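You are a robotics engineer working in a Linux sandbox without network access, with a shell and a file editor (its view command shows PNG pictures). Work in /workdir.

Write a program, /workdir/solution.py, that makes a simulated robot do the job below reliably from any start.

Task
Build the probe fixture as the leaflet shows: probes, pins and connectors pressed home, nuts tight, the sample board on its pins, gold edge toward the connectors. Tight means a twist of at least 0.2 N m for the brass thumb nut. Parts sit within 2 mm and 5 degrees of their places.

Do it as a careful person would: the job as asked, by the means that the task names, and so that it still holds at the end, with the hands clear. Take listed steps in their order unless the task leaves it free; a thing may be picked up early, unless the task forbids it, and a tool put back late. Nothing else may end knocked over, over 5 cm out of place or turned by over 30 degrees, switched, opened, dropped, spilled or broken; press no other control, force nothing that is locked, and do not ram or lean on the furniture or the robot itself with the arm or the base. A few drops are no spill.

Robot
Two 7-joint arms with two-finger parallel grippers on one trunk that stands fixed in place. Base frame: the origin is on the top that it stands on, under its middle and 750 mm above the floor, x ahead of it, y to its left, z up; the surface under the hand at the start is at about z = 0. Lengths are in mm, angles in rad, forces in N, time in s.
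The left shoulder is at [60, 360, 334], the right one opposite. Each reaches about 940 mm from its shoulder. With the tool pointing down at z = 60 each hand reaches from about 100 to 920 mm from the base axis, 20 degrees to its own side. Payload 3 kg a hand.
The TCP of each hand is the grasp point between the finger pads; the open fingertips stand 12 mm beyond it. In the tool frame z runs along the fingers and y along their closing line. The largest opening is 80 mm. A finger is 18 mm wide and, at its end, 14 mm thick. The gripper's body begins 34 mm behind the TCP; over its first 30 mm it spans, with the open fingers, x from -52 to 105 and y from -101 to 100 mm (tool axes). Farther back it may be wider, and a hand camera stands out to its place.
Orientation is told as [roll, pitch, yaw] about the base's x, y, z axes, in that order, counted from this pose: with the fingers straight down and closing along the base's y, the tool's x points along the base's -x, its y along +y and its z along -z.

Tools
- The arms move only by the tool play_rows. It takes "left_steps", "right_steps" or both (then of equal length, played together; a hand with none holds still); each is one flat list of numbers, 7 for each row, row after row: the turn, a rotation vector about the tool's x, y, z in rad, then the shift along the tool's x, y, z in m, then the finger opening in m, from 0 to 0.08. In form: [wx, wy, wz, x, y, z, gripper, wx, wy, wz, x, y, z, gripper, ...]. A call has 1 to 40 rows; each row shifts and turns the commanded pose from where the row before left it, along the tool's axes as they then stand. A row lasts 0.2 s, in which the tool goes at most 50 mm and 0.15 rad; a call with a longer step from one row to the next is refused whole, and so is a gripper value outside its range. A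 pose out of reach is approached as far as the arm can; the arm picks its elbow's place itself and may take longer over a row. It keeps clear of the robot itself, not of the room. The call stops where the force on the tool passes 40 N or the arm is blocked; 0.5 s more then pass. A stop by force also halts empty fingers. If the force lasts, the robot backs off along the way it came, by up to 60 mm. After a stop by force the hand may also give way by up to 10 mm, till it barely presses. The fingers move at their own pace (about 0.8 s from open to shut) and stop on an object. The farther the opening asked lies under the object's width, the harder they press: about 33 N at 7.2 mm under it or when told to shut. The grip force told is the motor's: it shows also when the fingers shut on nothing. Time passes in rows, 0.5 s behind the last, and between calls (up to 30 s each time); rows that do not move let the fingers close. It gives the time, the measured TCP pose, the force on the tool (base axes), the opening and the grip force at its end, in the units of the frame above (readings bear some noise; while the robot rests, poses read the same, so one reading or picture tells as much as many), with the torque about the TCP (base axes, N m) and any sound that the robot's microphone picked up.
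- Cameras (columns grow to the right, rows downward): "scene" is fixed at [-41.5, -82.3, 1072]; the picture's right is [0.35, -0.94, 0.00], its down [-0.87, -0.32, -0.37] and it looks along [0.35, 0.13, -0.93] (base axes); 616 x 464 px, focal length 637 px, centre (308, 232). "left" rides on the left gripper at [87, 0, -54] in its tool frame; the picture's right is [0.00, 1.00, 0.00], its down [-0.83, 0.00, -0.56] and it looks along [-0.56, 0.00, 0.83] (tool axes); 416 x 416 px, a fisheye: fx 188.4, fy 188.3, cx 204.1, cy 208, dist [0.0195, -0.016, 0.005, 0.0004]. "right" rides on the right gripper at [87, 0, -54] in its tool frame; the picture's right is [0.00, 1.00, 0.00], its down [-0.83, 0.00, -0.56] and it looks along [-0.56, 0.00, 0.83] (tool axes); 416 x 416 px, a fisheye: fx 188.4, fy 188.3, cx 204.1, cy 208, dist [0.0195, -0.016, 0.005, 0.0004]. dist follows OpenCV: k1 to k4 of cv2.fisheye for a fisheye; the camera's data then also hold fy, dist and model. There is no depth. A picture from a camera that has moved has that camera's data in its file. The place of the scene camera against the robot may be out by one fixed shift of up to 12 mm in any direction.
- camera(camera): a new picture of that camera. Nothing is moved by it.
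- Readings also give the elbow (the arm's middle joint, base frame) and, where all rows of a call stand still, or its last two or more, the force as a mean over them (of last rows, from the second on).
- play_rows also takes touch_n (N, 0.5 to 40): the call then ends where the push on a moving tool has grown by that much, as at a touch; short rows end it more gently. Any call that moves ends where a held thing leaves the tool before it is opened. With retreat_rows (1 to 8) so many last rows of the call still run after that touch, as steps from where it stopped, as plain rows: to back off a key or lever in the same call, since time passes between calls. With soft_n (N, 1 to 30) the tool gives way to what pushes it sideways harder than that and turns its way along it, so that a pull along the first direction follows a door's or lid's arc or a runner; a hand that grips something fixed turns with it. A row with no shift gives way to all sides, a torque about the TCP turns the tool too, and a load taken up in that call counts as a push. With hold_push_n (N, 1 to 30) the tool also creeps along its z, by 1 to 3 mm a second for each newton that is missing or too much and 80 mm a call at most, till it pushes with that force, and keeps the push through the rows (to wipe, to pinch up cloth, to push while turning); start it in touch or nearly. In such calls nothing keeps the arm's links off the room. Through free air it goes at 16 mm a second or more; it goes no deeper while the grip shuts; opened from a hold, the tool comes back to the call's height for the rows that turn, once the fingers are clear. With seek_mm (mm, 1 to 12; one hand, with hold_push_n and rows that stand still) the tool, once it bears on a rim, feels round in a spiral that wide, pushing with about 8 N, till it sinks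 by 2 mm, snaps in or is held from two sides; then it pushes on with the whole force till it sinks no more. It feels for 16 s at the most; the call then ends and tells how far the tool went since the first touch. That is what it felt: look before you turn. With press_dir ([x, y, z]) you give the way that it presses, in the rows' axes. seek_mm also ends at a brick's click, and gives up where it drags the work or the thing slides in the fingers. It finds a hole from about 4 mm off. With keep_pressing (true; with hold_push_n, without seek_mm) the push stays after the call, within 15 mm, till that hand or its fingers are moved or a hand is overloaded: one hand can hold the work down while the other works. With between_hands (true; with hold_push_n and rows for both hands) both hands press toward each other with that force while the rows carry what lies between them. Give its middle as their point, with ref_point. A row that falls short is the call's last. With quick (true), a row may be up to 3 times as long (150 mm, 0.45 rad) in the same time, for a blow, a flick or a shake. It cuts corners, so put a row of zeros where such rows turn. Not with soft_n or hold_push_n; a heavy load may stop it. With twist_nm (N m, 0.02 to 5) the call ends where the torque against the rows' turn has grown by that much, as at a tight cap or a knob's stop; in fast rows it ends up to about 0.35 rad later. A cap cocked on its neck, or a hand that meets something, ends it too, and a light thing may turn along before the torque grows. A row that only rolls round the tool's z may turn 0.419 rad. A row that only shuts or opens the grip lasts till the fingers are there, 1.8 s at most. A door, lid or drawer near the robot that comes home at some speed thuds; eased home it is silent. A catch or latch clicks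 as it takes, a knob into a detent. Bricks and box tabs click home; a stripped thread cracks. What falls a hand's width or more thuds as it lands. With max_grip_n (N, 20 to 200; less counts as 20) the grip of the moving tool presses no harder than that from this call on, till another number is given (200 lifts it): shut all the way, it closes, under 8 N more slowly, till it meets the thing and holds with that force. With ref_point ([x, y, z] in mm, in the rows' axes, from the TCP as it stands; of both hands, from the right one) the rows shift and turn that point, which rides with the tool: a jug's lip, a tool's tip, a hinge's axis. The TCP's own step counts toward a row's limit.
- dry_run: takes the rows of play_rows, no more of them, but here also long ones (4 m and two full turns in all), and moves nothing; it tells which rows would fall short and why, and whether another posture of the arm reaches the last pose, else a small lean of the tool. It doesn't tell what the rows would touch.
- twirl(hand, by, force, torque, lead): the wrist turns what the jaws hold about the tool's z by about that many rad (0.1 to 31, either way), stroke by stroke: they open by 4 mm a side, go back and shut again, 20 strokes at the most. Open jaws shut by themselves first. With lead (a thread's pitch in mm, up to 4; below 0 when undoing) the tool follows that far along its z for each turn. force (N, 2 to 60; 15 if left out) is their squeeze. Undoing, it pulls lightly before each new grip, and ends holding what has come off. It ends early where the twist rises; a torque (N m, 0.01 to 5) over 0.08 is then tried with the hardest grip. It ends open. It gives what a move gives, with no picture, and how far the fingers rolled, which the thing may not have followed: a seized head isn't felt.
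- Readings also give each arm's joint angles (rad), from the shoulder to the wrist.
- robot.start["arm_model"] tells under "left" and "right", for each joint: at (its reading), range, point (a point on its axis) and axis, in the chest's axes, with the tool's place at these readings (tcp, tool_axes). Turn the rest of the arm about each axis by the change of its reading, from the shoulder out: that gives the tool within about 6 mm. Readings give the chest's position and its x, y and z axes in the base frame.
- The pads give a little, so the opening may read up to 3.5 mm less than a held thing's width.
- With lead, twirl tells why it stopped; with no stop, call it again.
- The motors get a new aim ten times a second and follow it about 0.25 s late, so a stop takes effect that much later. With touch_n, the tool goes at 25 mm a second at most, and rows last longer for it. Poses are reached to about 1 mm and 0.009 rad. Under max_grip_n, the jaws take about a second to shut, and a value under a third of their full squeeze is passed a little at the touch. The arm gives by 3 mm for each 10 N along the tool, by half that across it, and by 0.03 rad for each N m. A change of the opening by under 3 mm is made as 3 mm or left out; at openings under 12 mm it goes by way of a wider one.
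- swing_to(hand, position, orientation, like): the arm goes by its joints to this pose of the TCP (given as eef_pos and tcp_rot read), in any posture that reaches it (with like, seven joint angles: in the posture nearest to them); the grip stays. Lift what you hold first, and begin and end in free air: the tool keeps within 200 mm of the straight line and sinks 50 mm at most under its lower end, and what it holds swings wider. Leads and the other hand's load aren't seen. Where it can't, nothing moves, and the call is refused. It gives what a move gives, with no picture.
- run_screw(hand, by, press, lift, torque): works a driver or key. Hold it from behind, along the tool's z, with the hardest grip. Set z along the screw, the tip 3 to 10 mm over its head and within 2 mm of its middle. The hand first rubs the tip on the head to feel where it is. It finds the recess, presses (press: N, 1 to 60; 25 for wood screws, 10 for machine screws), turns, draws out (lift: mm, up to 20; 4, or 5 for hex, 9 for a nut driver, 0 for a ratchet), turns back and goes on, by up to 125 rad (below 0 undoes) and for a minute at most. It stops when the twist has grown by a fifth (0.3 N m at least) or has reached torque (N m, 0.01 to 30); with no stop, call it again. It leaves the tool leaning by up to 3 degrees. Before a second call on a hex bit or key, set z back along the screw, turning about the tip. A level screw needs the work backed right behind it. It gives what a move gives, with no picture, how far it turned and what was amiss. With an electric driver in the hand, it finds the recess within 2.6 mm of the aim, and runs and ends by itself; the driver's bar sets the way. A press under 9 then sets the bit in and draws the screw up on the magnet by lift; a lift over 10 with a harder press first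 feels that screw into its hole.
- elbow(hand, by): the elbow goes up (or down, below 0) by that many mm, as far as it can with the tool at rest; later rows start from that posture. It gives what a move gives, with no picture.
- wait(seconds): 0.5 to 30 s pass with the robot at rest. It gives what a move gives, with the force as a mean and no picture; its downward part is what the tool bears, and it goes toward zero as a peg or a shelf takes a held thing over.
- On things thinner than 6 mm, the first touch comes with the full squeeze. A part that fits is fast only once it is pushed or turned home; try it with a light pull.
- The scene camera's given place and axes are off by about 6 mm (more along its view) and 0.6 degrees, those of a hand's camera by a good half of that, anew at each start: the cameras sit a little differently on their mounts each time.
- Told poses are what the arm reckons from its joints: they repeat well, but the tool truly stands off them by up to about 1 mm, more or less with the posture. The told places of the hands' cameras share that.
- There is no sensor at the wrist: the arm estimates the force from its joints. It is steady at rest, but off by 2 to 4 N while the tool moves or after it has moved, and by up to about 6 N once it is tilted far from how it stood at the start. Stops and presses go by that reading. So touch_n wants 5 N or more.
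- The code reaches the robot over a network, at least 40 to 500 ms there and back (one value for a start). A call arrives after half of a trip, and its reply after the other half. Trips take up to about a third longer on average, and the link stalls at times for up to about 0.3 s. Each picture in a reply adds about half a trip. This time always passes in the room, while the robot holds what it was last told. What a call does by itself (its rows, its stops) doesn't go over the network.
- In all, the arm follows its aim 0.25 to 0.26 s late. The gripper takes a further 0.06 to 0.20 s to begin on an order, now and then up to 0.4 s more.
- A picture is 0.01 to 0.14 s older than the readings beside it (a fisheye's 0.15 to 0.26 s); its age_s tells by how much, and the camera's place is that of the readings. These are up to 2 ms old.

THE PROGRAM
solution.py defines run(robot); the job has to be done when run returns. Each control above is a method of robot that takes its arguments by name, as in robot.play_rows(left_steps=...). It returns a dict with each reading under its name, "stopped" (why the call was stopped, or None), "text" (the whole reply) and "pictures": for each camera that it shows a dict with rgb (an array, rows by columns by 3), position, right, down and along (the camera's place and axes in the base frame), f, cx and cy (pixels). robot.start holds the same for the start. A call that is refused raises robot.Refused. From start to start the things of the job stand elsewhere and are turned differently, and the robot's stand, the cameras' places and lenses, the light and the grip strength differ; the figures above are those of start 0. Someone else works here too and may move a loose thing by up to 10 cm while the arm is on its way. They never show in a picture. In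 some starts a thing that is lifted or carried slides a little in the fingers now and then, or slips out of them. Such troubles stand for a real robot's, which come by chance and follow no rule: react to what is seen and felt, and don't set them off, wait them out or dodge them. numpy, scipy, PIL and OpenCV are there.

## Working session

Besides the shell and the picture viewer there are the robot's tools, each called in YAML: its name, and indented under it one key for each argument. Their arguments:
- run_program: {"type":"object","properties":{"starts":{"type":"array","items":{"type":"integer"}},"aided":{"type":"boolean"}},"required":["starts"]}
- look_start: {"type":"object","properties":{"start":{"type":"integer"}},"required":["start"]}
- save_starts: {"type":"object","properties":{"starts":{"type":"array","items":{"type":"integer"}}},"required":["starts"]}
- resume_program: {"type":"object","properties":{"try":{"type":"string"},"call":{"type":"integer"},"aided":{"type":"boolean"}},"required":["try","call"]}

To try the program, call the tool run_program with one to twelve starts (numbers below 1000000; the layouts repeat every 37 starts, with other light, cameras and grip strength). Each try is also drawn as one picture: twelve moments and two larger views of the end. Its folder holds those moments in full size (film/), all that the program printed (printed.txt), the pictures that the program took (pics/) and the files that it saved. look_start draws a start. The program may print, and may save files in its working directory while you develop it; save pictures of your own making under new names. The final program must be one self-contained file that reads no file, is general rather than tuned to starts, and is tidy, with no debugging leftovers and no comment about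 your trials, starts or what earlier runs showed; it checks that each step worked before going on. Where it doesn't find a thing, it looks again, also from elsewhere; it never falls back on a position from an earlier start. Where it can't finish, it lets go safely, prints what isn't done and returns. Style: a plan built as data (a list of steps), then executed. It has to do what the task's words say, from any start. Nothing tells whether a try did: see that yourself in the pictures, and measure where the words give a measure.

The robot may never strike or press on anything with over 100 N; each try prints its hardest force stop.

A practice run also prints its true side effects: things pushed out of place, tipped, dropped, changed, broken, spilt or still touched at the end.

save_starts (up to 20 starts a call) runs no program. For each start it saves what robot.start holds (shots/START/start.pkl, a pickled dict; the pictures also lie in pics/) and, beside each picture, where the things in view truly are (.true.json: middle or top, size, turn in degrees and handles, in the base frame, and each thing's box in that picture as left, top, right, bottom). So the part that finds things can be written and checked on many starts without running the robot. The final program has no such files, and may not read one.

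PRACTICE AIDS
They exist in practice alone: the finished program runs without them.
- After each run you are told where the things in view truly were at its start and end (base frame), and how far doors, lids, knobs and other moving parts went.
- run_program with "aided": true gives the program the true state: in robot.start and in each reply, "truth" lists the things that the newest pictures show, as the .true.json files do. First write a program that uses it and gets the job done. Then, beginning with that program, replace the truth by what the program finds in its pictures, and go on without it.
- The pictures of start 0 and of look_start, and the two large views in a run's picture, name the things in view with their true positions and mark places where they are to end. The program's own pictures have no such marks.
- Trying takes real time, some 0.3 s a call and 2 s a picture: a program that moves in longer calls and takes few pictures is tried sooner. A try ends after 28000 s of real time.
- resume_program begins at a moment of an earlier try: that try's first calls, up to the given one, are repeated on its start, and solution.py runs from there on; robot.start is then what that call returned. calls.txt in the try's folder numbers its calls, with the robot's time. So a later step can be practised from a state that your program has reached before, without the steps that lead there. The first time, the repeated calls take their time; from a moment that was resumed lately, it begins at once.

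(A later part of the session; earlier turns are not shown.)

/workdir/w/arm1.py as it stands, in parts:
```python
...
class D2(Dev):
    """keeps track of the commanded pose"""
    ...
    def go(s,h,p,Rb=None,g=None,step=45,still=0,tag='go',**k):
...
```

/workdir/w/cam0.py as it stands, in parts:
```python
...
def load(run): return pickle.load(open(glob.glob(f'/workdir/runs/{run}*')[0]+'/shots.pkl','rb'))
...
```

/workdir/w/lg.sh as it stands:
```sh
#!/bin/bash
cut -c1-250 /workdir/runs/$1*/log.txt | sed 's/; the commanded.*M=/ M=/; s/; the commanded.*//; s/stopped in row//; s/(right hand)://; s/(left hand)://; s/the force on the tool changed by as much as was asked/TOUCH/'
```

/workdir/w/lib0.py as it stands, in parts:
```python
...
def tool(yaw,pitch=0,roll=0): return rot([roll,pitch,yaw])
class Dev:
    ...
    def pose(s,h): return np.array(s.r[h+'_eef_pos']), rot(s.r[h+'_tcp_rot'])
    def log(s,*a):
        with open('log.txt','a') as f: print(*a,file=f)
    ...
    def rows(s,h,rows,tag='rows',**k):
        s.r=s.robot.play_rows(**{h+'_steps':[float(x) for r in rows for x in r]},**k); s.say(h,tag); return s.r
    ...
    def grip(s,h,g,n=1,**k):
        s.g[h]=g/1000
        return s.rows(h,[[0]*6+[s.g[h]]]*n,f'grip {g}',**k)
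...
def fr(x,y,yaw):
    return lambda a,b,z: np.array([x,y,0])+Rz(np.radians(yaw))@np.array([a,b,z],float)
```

```bash
cd /workdir; cut -c1-420 runs/011*/log.txt | sed 's/; the commanded.*M=/ M=/' | grep -v '^cam' | grep -v "^\[{" | grep -v "^left_\|^right_\|^chest"; grep -o "'name': 'brass thumb nut', 'centre': [^]]*], 'size': [^]]*], 'yaw': [-0-9.]*" runs/011*/log.txt
```

```text
go [229.2 135.7  89. ] t=608.3 p=[229.9,135.6,88.7] r=[0.0,-0.004,-2.684] F=[2.4,1.4,1.4] o=34.3 g=0.1  M=[-0.26, 0.34, -0.16]
stroke t=613.5 p=[229.0,136.0,88.1] r=[0.0,0.0,-2.679] F=[2.5,1.7,1.0] o=34.0 g=0.0  M=[-0.15, 0.26, -0.03]
stroke t=618.8 p=[229.6,135.8,87.2] r=[0.003,0.0,-2.681] F=[1.8,0.5,0.6] o=34.0 g=0.1  M=[-0.06, 0.24, -0.12]
[-1.332, -0.428, 2.613, 2.292, 0.433, 0.517, -2.663]
stroke t=624.0 p=[229.0,136.2,86.6] r=[0.004,0.002,-2.677] F=[3.2,0.2,1.7] o=33.7 g=0.0  M=[-0.07, 0.56, -0.12]
stroke t=629.5 p=[229.2,135.4,86.4] r=[-0.004,-0.005,-2.685] F=[2.8,0.9,1.8] o=33.7 g=0.1  M=[-0.13, 0.37, -0.07]
[-1.34, -0.428, 2.621, 2.293, 0.445, 0.515, -2.672]
stroke t=634.7 p=[229.2,136.2,85.8] r=[0.003,0.002,-2.679] F=[2.3,-0.4,0.7] o=34.0 g=0.0  M=[0.0, 0.37, -0.2]
stroke t=640.0 p=[229.5,135.9,84.6] r=[-0.003,0.0,-2.682] F=[1.1,0.8,1.7] o=34.3 g=0.0  M=[-0.12, 0.18, -0.19]
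[-1.363, -0.428, 2.644, 2.295, 0.429, 0.503, -2.662]
shut t=642.2 p=[229.6,135.5,84.3] r=[-0.002,0.0,-2.686] F=[1.8,-1.6,2.1] o=25.2 g=33.2  M=[-0.06, 0.2, -0.19]
step t=643.7 p=[229.6,135.4,84.3] r=[-0.002,-0.002,-2.881] F=[1.2,-0.9,0.7] o=25.2 g=33.0  M=[0.02, 0.2, -0.15]
step t=645.1 p=[229.6,135.2,84.4] r=[-0.004,-0.002,-3.081] F=[0.6,1.2,1.7] o=25.2 g=32.8  M=[-0.05, 0.04, -0.08]
step t=646.5 p=[229.6,135.0,84.4] r=[0.0,0.002,2.999] F=[3.4,-2.7,1.3] o=25.2 g=33.6  M=[-0.04, 0.23, -0.18]
step t=647.9 p=[229.6,135.0,84.3] r=[-0.002,0.002,2.794] F=[2.2,-6.5,3.2] o=25.2 g=32.9  M=[0.28, 0.19, -0.19]
step t=649.4 p=[229.6,134.9,84.3] r=[-0.001,-0.002,2.602] F=[2.9,-5.1,2.9] o=25.2 g=33.0  M=[0.16, 0.11, -0.04]
step t=650.8 p=[229.5,134.8,84.3] r=[-0.003,-0.002,2.402] F=[2.7,-4.4,0.7] o=25.2 g=32.9  M=[0.1, 0.31, -0.14]
step t=652.2 p=[229.4,134.8,84.3] r=[-0.003,-0.002,2.199] F=[0.8,-3.6,2.7] o=25.2 g=33.3  M=[-0.03, 0.0, -0.04]
step t=653.6 p=[229.3,134.7,84.2] r=[0.0,-0.002,1.998] F=[2.0,-2.8,3.0] o=25.2 g=33.4  M=[-0.03, 0.21, -0.01]
step t=655.0 p=[229.2,134.7,84.2] r=[0.002,-0.002,1.796] F=[2.1,-4.1,2.7] o=25.2 g=33.4  M=[-0.01, 0.2, 0.05]
step t=656.5 p=[229.1,134.7,84.2] r=[0.002,0.0,1.597] F=[1.0,-4.7,2.6] o=25.2 g=32.8  M=[0.01, 0.29, -0.02]
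step t=657.9 p=[229.0,134.8,83.9] r=[0.003,0.0,1.402] F=[-0.5,-4.1,4.1] o=25.2 g=32.4  M=[-0.08, 0.16, -0.02]
step t=659.3 p=[228.9,134.9,83.9] r=[0.005,0.002,1.203] F=[0.3,-4.1,3.8] o=25.2 g=33.6  M=[0.0, 0.4, -0.07]
step t=660.7 p=[228.9,134.9,83.9] r=[0.007,0.003,1.002] F=[0.4,-3.1,3.2] o=25.2 g=33.0  M=[-0.14, 0.21, -0.16]
step t=662.1 p=[228.8,135.0,83.8] r=[0.002,0.005,0.801] F=[0.7,-5.6,2.1] o=25.2 g=32.9  M=[0.13, 0.42, -0.14]
step t=663.6 p=[228.7,135.1,83.8] r=[0.0,0.002,0.598] F=[-1.4,-3.1,2.2] o=25.2 g=32.9  M=[0.12, 0.29, -0.11]
step t=665.0 p=[228.7,135.1,83.7] r=[0.002,0.002,0.4] F=[-0.2,-3.6,2.9] o=25.2 g=32.7  M=[0.08, 0.23, -0.14]
back t=668.4 p=[229.2,135.9,84.5] r=[-0.002,0.002,-2.683] F=[1.8,0.2,1.8] o=34.3 g=0.0  M=[0.12, 0.19, -0.07]
shut t=670.3 p=[229.4,135.5,84.4] r=[0.001,0.002,-2.686] F=[3.2,-1.2,1.7] o=24.8 g=33.0  M=[0.01, 0.23, -0.04]
step t=671.8 p=[229.5,135.4,84.4] r=[0.0,0.002,-2.88] F=[1.3,1.5,2.6] o=24.8 g=32.8  M=[-0.19, 0.18, -0.03]
step t=673.2 p=[229.5,135.4,84.4] r=[0.0,0.0,-3.077] F=[2.2,0.0,2.3] o=24.8 g=32.4  M=[-0.14, 0.38, -0.02]
step t=674.6 p=[229.5,135.3,84.4] r=[0.001,0.002,3.006] F=[2.8,-4.4,2.6] o=25.2 g=33.0  M=[-0.03, 0.33, 0.02]
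step t=676.0 p=[229.0,135.4,84.6] r=[0.002,0.0,2.802] F=[1.4,0.0,1.4] o=24.8 g=32.8  M=[-0.01, 0.36, -0.33]
step t=677.4 p=[229.5,135.1,84.6] r=[0.002,0.0,2.606] F=[1.3,-2.1,0.7] o=24.8 g=32.7  M=[0.0, 0.02, 0.0]
step t=678.9 p=[228.8,135.5,84.5] r=[0.003,0.0,2.405] F=[0.0,-1.9,2.0] o=25.2 g=33.2  M=[0.14, 0.09, 0.02]
step t=680.3 p=[229.0,135.4,84.5] r=[0.005,-0.002,2.203] F=[-0.4,-6.4,3.6] o=24.5 g=32.7  M=[0.18, 0.05, 0.03]
step t=681.7 p=[229.0,135.4,84.5] r=[0.002,-0.001,2.005] F=[1.1,0.3,2.3] o=25.2 g=32.8  M=[0.12, -0.16, 0.09]
step t=683.1 p=[229.1,135.4,84.6] r=[0.002,-0.004,1.8] F=[1.2,-1.5,3.7] o=25.2 g=32.8  M=[0.06, 0.25, 0.07]
step t=684.5 p=[229.1,135.2,84.6] r=[0.0,0.005,1.602] F=[3.9,0.0,2.6] o=24.5 g=33.1  M=[-0.11, -0.02, 0.21]
step t=686.0 p=[229.1,135.5,84.7] r=[0.0,0.004,1.405] F=[2.3,2.2,0.2] o=25.2 g=32.8  M=[-0.13, 0.07, 0.14]
step t=687.4 p=[229.2,135.4,84.8] r=[0.002,0.003,1.202] F=[3.0,0.9,2.5] o=24.8 g=33.0  M=[-0.06, 0.28, -0.05]
step t=688.8 p=[229.3,135.4,84.7] r=[0.002,0.002,1.009] F=[1.7,-0.4,1.1] o=24.8 g=33.0  M=[-0.07, 0.16, 0.08]
step t=690.2 p=[229.5,135.7,85.0] r=[0.001,0.0,0.799] F=[2.0,1.0,1.1] o=25.2 g=32.9  M=[-0.16, 0.06, 0.05]
step t=691.7 p=[229.4,135.5,85.0] r=[0.0,0.0,0.602] F=[0.7,0.7,1.3] o=24.5 g=33.5  M=[-0.21, 0.0, 0.08]
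step t=693.1 p=[229.6,135.6,85.0] r=[0.0,0.0,0.407] F=[0.2,-0.9,3.2] o=25.2 g=33.1  M=[-0.09, 0.04, 0.14]
back t=696.1 p=[229.6,135.6,84.5] r=[0.0,0.0,-2.681] F=[2.2,-0.7,1.2] o=34.0 g=0.1  M=[0.01, 0.41, -0.12]
go [229.6 135.6 114.5] t=697.6 p=[228.8,135.4,114.4] r=[-0.002,0.0,-2.685] F=[1.5,0.0,0.3] o=34.0 g=0.0  M=[-0.02, 0.29, -0.18]
go [239.8  60.4 120. ] t=700.8 p=[239.6,60.4,120.1] r=[0.005,0.002,1.995] F=[1.6,1.1,0.6] o=34.0 g=0.1  M=[-0.09, 0.3, -0.02]
go [239.8  60.4  84.5] t=702.2 p=[240.0,61.0,85.2] r=[0.005,0.003,1.998] F=[2.1,-0.8,2.0] o=34.0 g=0.1  M=[0.05, 0.29, -0.09]
twirl t=724.2 p=[238.5,60.9,85.5] r=[0.003,-0.007,1.096] F=[1.6,0.3,0.8] o=39.1 g=0.1  M=[0.02, 0.25, -0.07]
   | fingers rolled: 3.002 | strokes: 3
clock: 724.2
stops so far: 2, the hardest at 40 N
fingers rolled: 3.002
strokes: 3
go [238.5  60.9 135.5] t=726.0 p=[238.8,61.1,135.1] r=[0.003,-0.002,1.096] F=[3.2,1.4,-1.6] o=34.3 g=0.0  M=[-0.12, 0.37, -0.12]
go [ 330. -100.  200.] t=728.0 p=[330.1,-99.7,200.1] r=[0.005,-0.003,0.696] F=[1.1,0.8,0.8] o=79.9 g=0.0  M=[-0.2, 0.26, -0.01]
go [ 380. -330.  200.] t=730.0 p=[379.2,-329.7,201.0] r=[0.003,0.0,0.002] F=[2.2,1.0,1.2] o=79.9 g=0.0  M=[0.03, 0.34, -0.12]
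--- board
go [331.5 316.  140. ] t=733.5 p=[330.5,316.4,139.7] r=[0.003,-0.006,0.107] F=[-0.9,-0.2,-0.1] o=50.0 g=0.0  M=[0.05, 0.03, -0.06]
go [331.5 316.   64. ] t=734.7 p=[332.5,315.3,63.7] r=[-0.002,0.007,0.103] F=[-0.1,1.2,0.0] o=50.0 g=0.0  M=[-0.15, 0.02, 0.07]
go [331.5 316.   34. ] t=736.1 p=[331.9,315.9,34.2] r=[0.0,0.002,0.103] F=[-1.7,0.1,0.0] o=50.0 g=0.1  M=[-0.07, -0.13, 0.09]
grip 0 t=738.5 p=[332.2,315.9,34.1] r=[0.002,-0.002,0.103] F=[-1.9,0.3,0.4] o=27.2 g=33.3  M=[-0.06, -0.14, 0.09]
go [331.5 316.   54. ] t=739.9 p=[331.1,315.8,53.6] r=[0.0,-0.002,0.101] F=[-1.8,0.1,-1.7] o=27.2 g=32.9  M=[-0.04, -0.12, -0.02]
go [331.5 316.  140. ] t=741.1 p=[331.7,315.9,140.0] r=[0.002,-0.001,0.103] F=[-0.2,0.5,-1.7] o=27.2 g=32.6  M=[-0.07, -0.01, -0.01]
go [319.5 105.2 150. ] t=743.4 p=[319.3,104.2,150.4] r=[0.0,0.004,-0.508] F=[-1.3,-0.1,-0.6] o=27.2 g=33.3  M=[-0.16, 0.02, -0.18]
go [319.5 105.2 150. ] t=747.9 p=[319.7,105.7,149.9] r=[0.002,-0.004,-3.001] F=[-1.0,-0.5,-1.8] o=27.2 g=33.3  M=[-0.04, -0.06, 0.08]
go [319.5 105.2 113. ] t=749.1 p=[318.8,105.2,113.3] r=[0.003,-0.004,-2.999] F=[0.7,-0.9,-1.7] o=27.2 g=33.3  M=[0.08, 0.17, 0.1]
go [319.5 105.2  92. ] t=751.7 p=[319.5,104.7,104.4] r=[0.002,-0.002,-2.997] F=[-0.9,1.2,-1.0] o=27.2 g=32.7 stopped in row 7 (left hand): the force on the tool changed by as much as was asked M=[-0.22, -0.04, -0.05]
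push6{'seek_mm': 3} [319.5 104.7 104.4] t=762.4 p=[318.9,107.5,98.7] r=[0.005,-0.002,-2.993] F=[-2.5,-1.4,2.7] o=27.2 g=33.3 stopped in row 5 (left hand): it sank and bears again,or is held from two sides M=[0.07, -0.1, 0.01]
   | the left tool went since the first touch: [-0.5, 2.5, 0.3]
grip 40 t=764.1 p=[319.0,107.8,98.7] r=[0.005,-0.002,-2.993] F=[-0.5,-0.7,1.5] o=40.5 g=0.0  M=[0.06, -0.04, 0.04]
go [318.9 107.5 158.7] t=765.3 p=[319.2,107.7,158.5] r=[0.005,-0.002,-2.993] F=[0.1,0.0,-0.9] o=40.5 g=0.0  M=[-0.02, 0.03, 0.0]
'name': 'brass thumb nut', 'centre': [239.0, 60.0, 76.0], 'size': [25.0, 25.0, 15.0], 'yaw': -93.0
'name': 'brass thumb nut', 'centre': [239.0, 60.0, 76.0], 'size': [25.0, 25.0, 15.0], 'yaw': -93.0
```

```bash
cd /workdir
grep " 696.1 \| 642.2 \| 640.0 " runs/011_start0/calls.txt
cat > solution.py <<'E'
import sys; sys.path.insert(0,'/workdir/w')
from arm1 import *
def run(robot):
    d=D2(robot); d.M=True
    B=fr(316.9,129.8,-172.0)
    h='right'; d.g[h]=.034
    def turn(a,n,g): return [[0,0,a/n,0,0,0,g/1000]]*n
    def still(g,n=1): return [[0]*6+[g/1000]]*n
    def yaw(): 
        return [(t['centre'],t['yaw']) for t in robot.camera(camera='scene').get('truth') if 'nut' in t['name']]
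    d.go(h,B(86,-18,84.),tool(2.3),g=34)
    for g in (34,0):
      for n,T in ((10,.1),(10,.15),(10,.2),(10,.25),(10,.3),(10,.4),(10,.5),(3,.2),(3,.3),(3,.4),(3,.5)):
        d.go(h,B(86,-18,84.),tool(2.3),g=34,still=1,tag='back'); d.grip(h,g)
        d.rows(h,turn(.6,n,g),f'TURN g={g} n={n} T={T}',twist_nm=T)
        d.aim[h]=d.pose(h); d.doubt[h]=9; d.grip(h,34)
    d.log(yaw())
E
```

```text
239 640.0 s play_rows
241 642.2 s play_rows
277 696.1 s play_rows
```

resume_program:
  try: "runs/011_start0"
  call: 277
  aided: true

```text
start 0: the program ran to its end; ended at 838 s after 90 calls; force stops 0; side effects: none; picture: runs/012_start0/film.png
truly, at the start (base frame, mm): fixture base middle [316.0, 130.0, 40.0], turned -172.0 degrees; white spacer middle [412.0, -135.0, 22.0], turned 73.0 degrees; white spacer middle [377.0, -108.0, 22.0], turned -92.0 degrees; white spacer middle [375.0, -158.0, 22.0], turned -92.0 degrees; white spacer middle [398.0, -227.0, 22.0], turned -39.0 degrees; guide plate middle [403.0, 441.0, 25.0], turned -176.0 degrees; green sample board middle [332.0, 311.0, 28.0], turned 6.0 degrees; red probe middle [237.0, -153.0, 32.0], turned -92.0 degrees; blue probe middle [240.0, -53.0, 32.0], turned -92.0 degrees; red probe middle [283.0, -155.0, 32.0], turned -92.0 degrees; blue probe middle [239.0, -103.0, 32.0], turned -92.0 degrees; blue probe middle [285.0, -105.0, 32.0], turned -92.0 degrees; red probe middle [286.0, -55.0, 32.0], turned -92.0 degrees; locating pin middle [235.0, -203.0, 38.0], turned -92.0 degrees; locating pin middle [281.0, -205.0, 38.0], turned -92.0 degrees; grey connector middle [423.0, -89.0, 25.0], turned -92.0 degrees
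truly, at the end (base frame, mm): fixture base middle [315.0, 130.0, 40.0], turned -172.0 degrees; white spacer middle [228.0, 135.0, 49.0], turned -93.0 degrees; white spacer middle [397.0, 160.0, 49.0], turned -39.0 degrees; guide plate middle [317.0, 110.0, 73.0], turned -172.0 degrees; green sample board middle [332.0, 311.0, 28.0], turned 6.0 degrees; red probe middle [237.0, -153.0, 32.0], turned -92.0 degrees; blue probe middle [240.0, -53.0, 32.0], turned -92.0 degrees; red probe middle [283.0, -155.0, 32.0], turned -92.0 degrees; blue probe middle [239.0, -103.0, 32.0], turned -92.0 degrees; blue probe middle [316.0, 127.0, 59.0], turned -93.0 degrees; red probe middle [288.0, 123.0, 59.0], turned -92.0 degrees; locating pin middle [374.0, 118.0, 65.0], turned -92.0 degrees; locating pin middle [263.0, 102.0, 65.0], turned -93.0 degrees; grey connector middle [351.0, 201.0, 51.0], turned -172.0 degrees; green connector middle [261.0, 189.0, 51.0], turned -172.0 degrees; brass thumb nut middle [238.0, 60.0, 76.0], turned -93.0 degrees
```

```bash
cd /workdir; cut -c1-420 runs/012*/log.txt | sed 's/; the commanded.*M=/ M=/; s/the torque grew by the amount asked/TWIST/; s/(right hand)://' | grep -B1 'TURN' | grep -v '^--' | sed 's/ t=[0-9.]* p=[^ ]* / /'; tail -1 runs/012*/log.txt
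```

```text
grip 34 r=[0.005,0.004,2.305] F=[1.5,0.5,-0.9] o=34.0 g=0.0  M=[0.01, 0.28, -0.2]
TURN g=34 n=10 T=0.1 r=[-0.002,0.004,1.705] F=[1.3,0.3,1.0] o=34.0 g=0.0 stopped in row 10  TWIST M=[-0.07, 0.1, -0.07]
grip 34 r=[-0.004,-0.002,2.299] F=[-0.1,1.0,0.5] o=34.0 g=0.0  M=[-0.06, -0.04, -0.11]
TURN g=34 n=10 T=0.15 r=[-0.002,-0.005,1.698] F=[2.0,0.0,2.1] o=34.0 g=0.1  M=[-0.01, 0.3, -0.17]
grip 34 r=[0.005,0.005,2.304] F=[0.5,0.3,1.6] o=34.0 g=0.1  M=[0.05, 0.2, -0.08]
TURN g=34 n=10 T=0.2 r=[0.005,0.002,1.705] F=[1.4,2.5,1.4] o=34.0 g=0.0  M=[-0.19, 0.28, -0.09]
grip 34 r=[-0.002,0.004,2.299] F=[0.7,-0.6,1.1] o=34.0 g=0.0  M=[0.12, 0.24, -0.14]
TURN g=34 n=10 T=0.25 r=[-0.002,0.0,1.695] F=[0.8,0.7,0.7] o=34.0 g=0.0  M=[0.0, 0.18, -0.05]
grip 34 r=[-0.002,0.003,2.3] F=[0.6,1.1,2.7] o=34.0 g=0.1  M=[-0.12, 0.15, -0.2]
TURN g=34 n=10 T=0.3 r=[-0.002,0.002,1.702] F=[3.6,1.0,2.4] o=34.0 g=0.1  M=[-0.13, 0.44, -0.03]
grip 34 r=[-0.004,-0.002,2.3] F=[1.2,-1.0,0.7] o=34.0 g=0.0  M=[0.2, 0.18, -0.15]
TURN g=34 n=10 T=0.4 r=[0.0,0.003,1.695] F=[2.0,-0.9,0.9] o=34.0 g=0.0  M=[0.11, 0.35, -0.15]
grip 34 r=[0.0,-0.002,2.302] F=[1.9,0.5,1.0] o=34.0 g=0.1  M=[0.12, 0.22, -0.11]
TURN g=34 n=10 T=0.5 r=[0.0,-0.005,1.704] F=[0.8,-1.2,1.3] o=34.0 g=0.2  M=[0.13, 0.26, -0.09]
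grip 34 r=[0.004,0.002,2.3] F=[1.2,0.2,0.6] o=34.0 g=0.0  M=[0.08, 0.14, -0.03]
TURN g=34 n=3 T=0.2 r=[0.003,-0.002,1.696] F=[2.1,-0.7,0.8] o=34.0 g=0.2  M=[0.2, 0.41, -0.16]
grip 34 r=[0.003,0.002,2.304] F=[0.8,0.3,0.2] o=34.0 g=0.0  M=[0.0, 0.17, 0.0]
TURN g=34 n=3 T=0.3 r=[0.004,-0.001,1.696] F=[1.8,-0.2,0.6] o=34.0 g=0.0  M=[0.13, 0.31, -0.07]
grip 34 r=[-0.002,0.007,2.304] F=[1.9,-1.5,0.9] o=34.0 g=0.1  M=[0.19, 0.29, -0.08]
TURN g=34 n=3 T=0.4 r=[0.0,0.005,1.702] F=[1.5,0.5,0.4] o=34.0 g=0.2  M=[0.01, 0.21, -0.13]
grip 34 r=[-0.003,0.0,2.302] F=[1.2,0.5,1.3] o=34.0 g=0.1  M=[0.04, 0.1, -0.15]
TURN g=34 n=3 T=0.5 r=[-0.002,-0.002,1.698] F=[0.8,0.7,0.8] o=34.0 g=0.2  M=[0.05, 0.16, -0.06]
grip 0 r=[-0.002,0.002,2.304] F=[3.6,1.3,1.0] o=25.2 g=32.6  M=[-0.06, 0.58, -0.22]
TURN g=0 n=10 T=0.1 r=[-0.002,0.0,2.273] F=[2.5,3.6,0.8] o=25.2 g=32.9 stopped in row 2  TWIST M=[-0.11, 0.36, -0.5]
grip 0 r=[0.0,0.002,2.304] F=[-0.5,0.2,0.7] o=25.2 g=32.7  M=[-0.09, 0.31, -0.15]
TURN g=0 n=10 T=0.15 r=[0.0,-0.002,2.168] F=[0.4,-0.8,2.8] o=24.8 g=33.1 stopped in row 3  TWIST M=[-0.04, 0.14, -0.37]
grip 0 r=[0.002,0.0,2.306] F=[1.7,-1.2,1.3] o=25.2 g=33.2  M=[0.13, 0.26, -0.07]
TURN g=0 n=10 T=0.2 r=[0.0,-0.002,2.163] F=[2.6,2.6,1.7] o=24.5 g=32.9 stopped in row 3  TWIST M=[-0.09, 0.45, -0.27]
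grip 0 r=[0.0,-0.002,2.302] F=[3.7,0.1,0.9] o=25.2 g=33.0  M=[0.05, 0.3, -0.08]
TURN g=0 n=10 T=0.25 r=[0.0,-0.002,2.157] F=[1.3,-0.8,1.1] o=24.5 g=33.5 stopped in row 3  TWIST M=[0.05, 0.14, -0.35]
grip 0 r=[0.0,-0.002,2.307] F=[3.2,1.7,0.6] o=25.2 g=33.4  M=[-0.09, 0.37, -0.17]
TURN g=0 n=10 T=0.3 r=[-0.002,-0.002,2.14] F=[-0.3,2.0,2.5] o=24.5 g=33.2 stopped in row 4  TWIST M=[-0.16, 0.24, -0.26]
grip 0 r=[0.0,-0.002,2.307] F=[-1.0,-0.6,1.1] o=25.2 g=33.4  M=[-0.26, 0.33, -0.16]
TURN g=0 n=10 T=0.4 r=[0.0,-0.004,2.133] F=[-0.9,0.1,4.2] o=24.8 g=33.0 stopped in row 5  TWIST M=[-0.15, -0.07, -0.1]
grip 0 r=[0.0,-0.004,2.297] F=[0.3,-3.4,3.0] o=25.2 g=33.2  M=[-0.07, 0.44, -0.12]
TURN g=0 n=10 T=0.5 r=[0.0,0.0,1.7] F=[-0.7,-3.5,4.1] o=24.8 g=32.9  M=[0.13, 0.35, -0.05]
grip 0 r=[0.0,0.004,2.297] F=[0.4,-1.2,0.6] o=25.2 g=33.1  M=[0.06, 0.28, -0.11]
TURN g=0 n=3 T=0.2 r=[0.002,0.002,2.114] F=[0.0,0.5,3.1] o=24.8 g=33.3 stopped in row 3  TWIST M=[-0.01, 0.18, 0.2]
grip 0 r=[0.001,0.003,2.286] F=[2.0,-3.0,2.0] o=25.2 g=33.1  M=[0.23, 0.36, -0.03]
TURN g=0 n=3 T=0.3 r=[0.0,0.002,2.105] F=[0.4,1.4,1.8] o=24.8 g=32.7 stopped in row 3  TWIST M=[0.07, -0.12, -0.05]
grip 0 r=[0.0,0.002,2.29] F=[1.3,1.5,1.1] o=25.2 g=33.3  M=[-0.31, 0.36, -0.17]
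TURN g=0 n=3 T=0.4 r=[0.0,0.001,2.073] F=[2.9,0.8,1.1] o=25.2 g=33.0 stopped in row 3  TWIST M=[-0.25, 0.49, 0.24]
grip 0 r=[0.003,0.003,2.29] F=[-2.8,-4.1,6.0] o=25.2 g=32.9  M=[-0.12, 0.33, -0.01]
TURN g=0 n=3 T=0.5 r=[0.0,0.0,1.695] F=[0.5,-3.6,2.4] o=25.2 g=32.6  M=[0.07, 0.42, -0.01]
[([238.0, 60.0, 76.0], -93.0)]
```

```bash
cd /workdir
python3 - <<'E'
import pickle,numpy as np,cv2
ims=[]
for k in range(37):
    s=pickle.load(open(f'shots/{k}/start.pkl','rb')); P=s['pictures']
    print(k,np.round(P['scene']['position']),np.round(s['left_eef_pos']),np.round(s['right_eef_pos']),end=' | ' if k%2==0 else '\n')
    if k in(1,3,8,12,17,18,20,22,24,26,28,35): ims.append(cv2.resize(P['scene']['rgb'][:,:,::-1],(492,370),interpolation=cv2.INTER_AREA)); cv2.putText(ims[-1],str(k),(5,20),0,.7,(0,0,255),2)
cv2.imwrite('w/m.png',np.vstack([np.hstack(ims[i:i+4]) for i in(0,4,8)]))
E
```

```text
0 [ -42.  -82. 1072.] [580. 170. 275.] [ 523. -422.  252.] | 1 [  57.   59. 1084.] [616. 208. 314.] [ 581. -292.  270.]
2 [  52.  -18. 1058.] [622. 228. 267.] [ 527. -276.  356.] | 3 [-790. 1281.  561.] [555.  77. 254.] [ 502. -325.  342.]
4 [-340. -524.  435.] [563. 293. 328.] [ 571. -262.  356.] | 5 [  26.  -53. 1100.] [564. 237. 328.] [ 581. -325.  258.]
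6 [  85.  170. 1068.] [581. 368. 255.] [ 524. -146.  356.] | 7 [  28.  102. 1071.] [522. 128. 335.] [ 547. -260.  256.]
8 [   4. -254.  972.] [500. 327. 259.] [ 578. -225.  325.] | 9 [ 52. 783. 768.] [553.  86. 261.] [ 432. -349.  264.]
10 [   2.   44. 1079.] [485. 297. 337.] [ 584. -218.  346.] | 11 [  49.  -79. 1023.] [557. 214. 280.] [ 487. -250.  327.]
12 [  72.   40. 1118.] [584.  92. 251.] [ 695. -360.  252.] | 13 [  77. -680.  533.] [469. 124. 255.] [ 578. -229.  281.]
14 [  67.  -65. 1085.] [644. 228. 311.] [ 620. -292.  308.] | 15 [   7. -823.  337.] [558.  45. 336.] [ 694. -360.  241.]
16 [ -90.  -80. 1397.] [523. 171. 343.] [ 500. -308.  291.] | 17 [  70. -169. 1026.] [631. 169. 258.] [ 445. -295.  278.]
18 [ -111. -1166.   460.] [559. -24. 288.] [ 359. -420.  284.] | 19 [ -73.  381. 1354.] [459. 297. 345.] [ 530. -119.  293.]
20 [   0.   -8. 1014.] [579. 223. 287.] [ 501. -256.  274.] | 21 [ -52. -172. 1053.] [598.  -3. 272.] [ 412. -469.  294.]
22 [  50.   37. 1035.] [638. 210. 250.] [ 548. -260.  251.] | 23 [  14. -148. 1063.] [634.  29. 304.] [ 480. -434.  294.]
24 [  19.  -99. 1099.] [558.  47. 350.] [ 497. -452.  278.] | 25 [136. 962. 665.] [547. 187. 316.] [ 598. -283.  311.]
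26 [ -12. -710.  768.] [552. -44. 328.] [ 461. -507.  320.] | 27 [  -8.  -62. 1041.] [520. 248. 357.] [ 546. -271.  276.]
28 [  44.   -3. 1086.] [520. 207. 257.] [ 535. -323.  260.] | 29 [ 137. -102.  978.] [636. 204. 300.] [ 468. -210.  307.]
30 [  29.   10. 1151.] [585. 170. 268.] [ 582. -353.  301.] | 31 [  60.  -33. 1049.] [573. 194. 297.] [ 578. -228.  284.]
32 [  10.  -54. 1108.] [482. 189. 358.] [ 555. -290.  316.] | 33 [-135. -348.  815.] [582. 288. 250.] [ 567. -224.  328.]
34 [-775. 1304.  744.] [499. 253. 318.] [ 633. -270.  251.] | 35 [-98.  25. 874.] [577. 232. 274.] [ 519. -325.  325.]
36 [ -18.  -76. 1068.] [555. 206. 267.] [ 524. -300.  329.] | 
```

View /workdir/w/m.png

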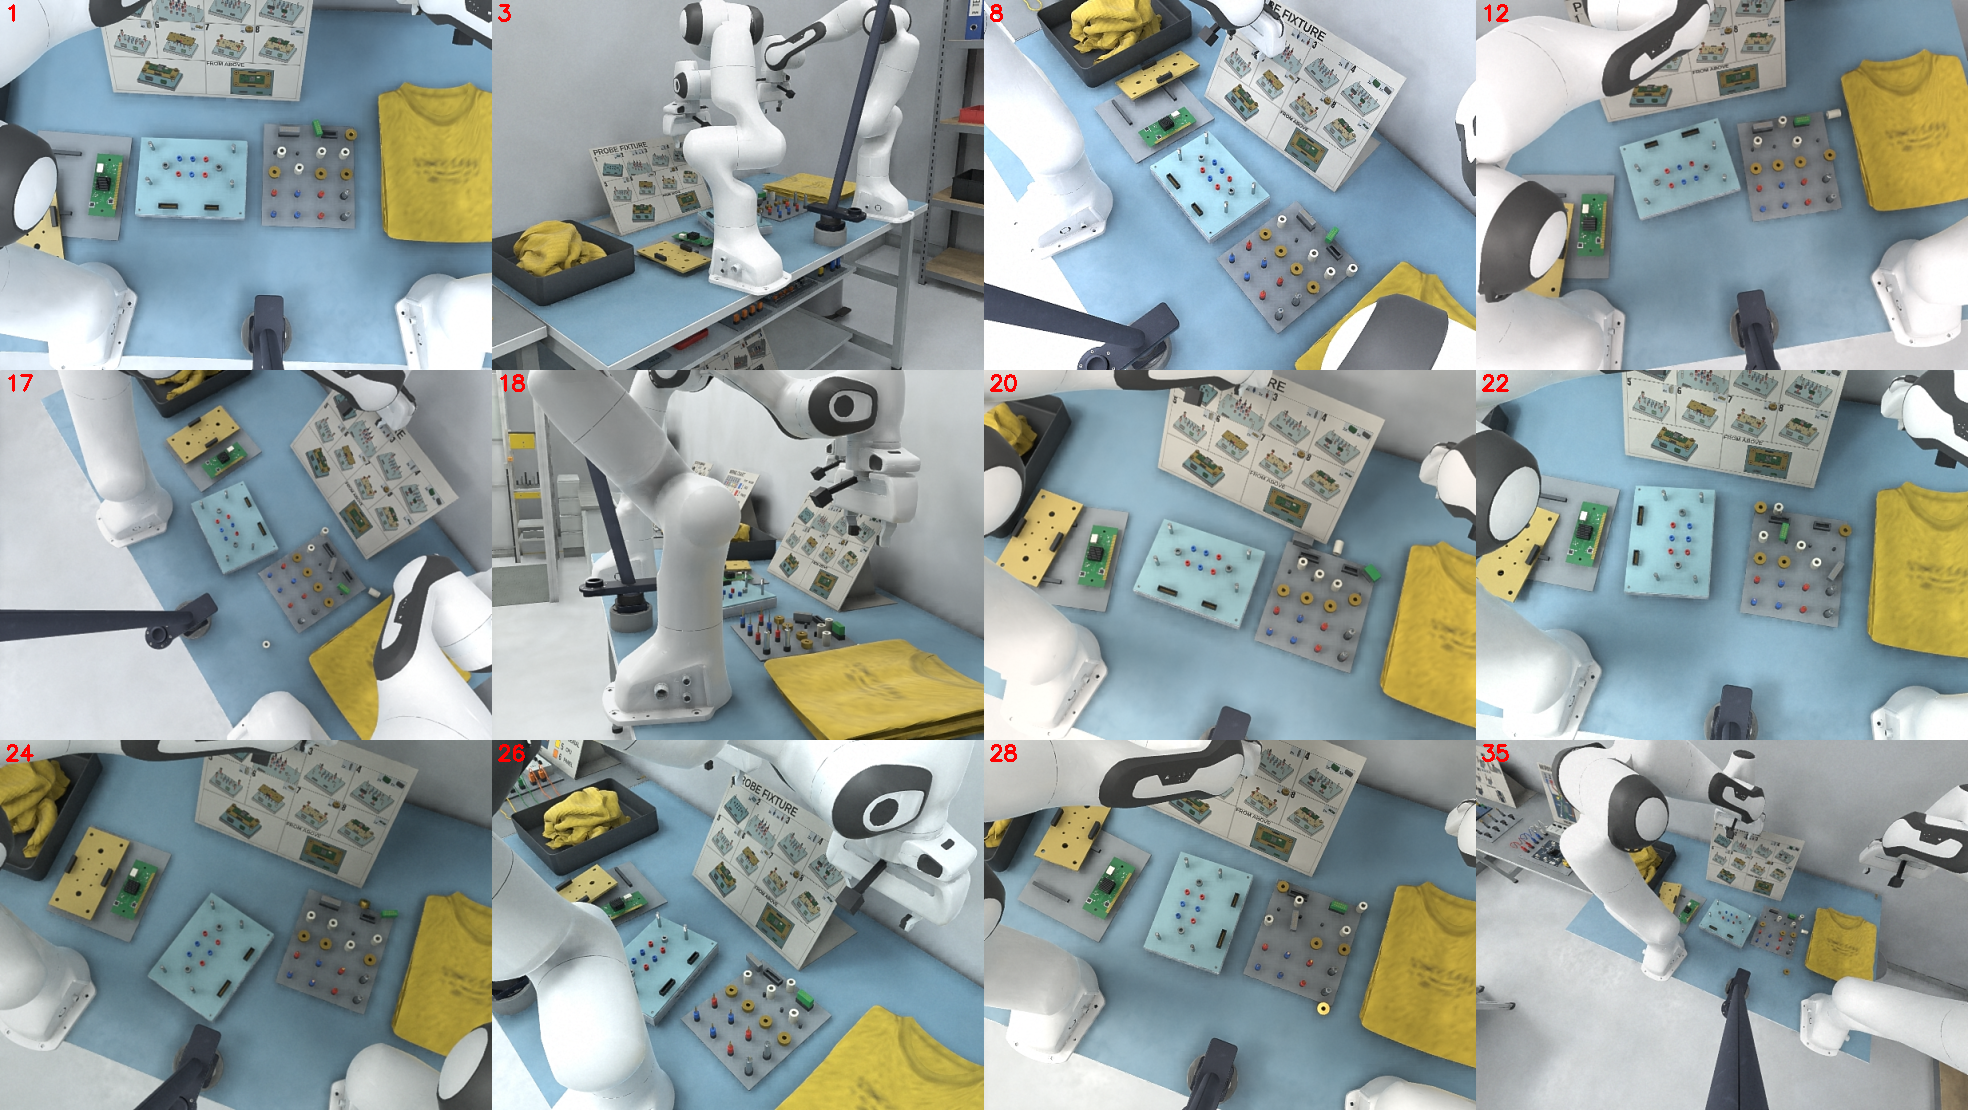

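```bash
cd /workdir && cat > solution.py <<'E'
import sys; sys.path.insert(0,'/workdir/w')
from arm1 import *
def run(robot):
    d=D2(robot); T={}
    def cam(h,tag):
        r=d.cam(h,tag)
        for t in r.get('truth') or []: T[(t['name'],tuple(t['centre']))]=t
    def of(n): return np.array([k[1] for k in T if n in k[0]],float)
    for t in robot.start['truth']: T[(t['name'],tuple(t['centre']))]=t
    park={'left':[300,700,350],'right':[300,-700,350]}
    for h in park:
        p=d.pose(h)[0]; d.go(h,[p[0]-20,p[1],max(p[2],340)],tool(0))
    d.go('left',[400,400,350]); R=tool(0,.2); h='right'; d.go(h,[400,-400,340])
    for i,y in enumerate((-400,-290,-180,-70,40,150)):
        if y==40: d.go('left',[400,590,350])
        d.go(h,[(315,405)[i%2],y,160],R,still=1); cam(h,'survey')
    b=of('base')[0]; az=np.arctan2(b[1]+360,b[0]-60)
    d.go(h,[b[0],b[1],120],tool(az),still=1); cam(h,'base')
    d.go(h,[b[0],b[1],120],tool(az-1.8),still=1); cam(h,'base')
    y=of('probe')[:,1].mean()-20
    d.go(h,[380,y,130],R); d.go(h,[400,y,100],R,still=1); cam(h,'tray')
    d.go(h,[300,y,110],R,still=1); cam(h,'tray')
    d.go(h,[400,-400,300]); h='left'
    for i,y in enumerate((590,480,370,260,150)):
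        d.go(h,[(405,315)[i%2],y,160],R,still=1); cam(h,'survey')
    for n in('board','plate'):
        b=of(n)[0]; d.go(h,[max(b[0],320),b[1],120],R,still=1); cam(h,n)
    pickle.dump(list(T.values()),open('truth.pkl','wb'))
E
```

```text
(no output)
```

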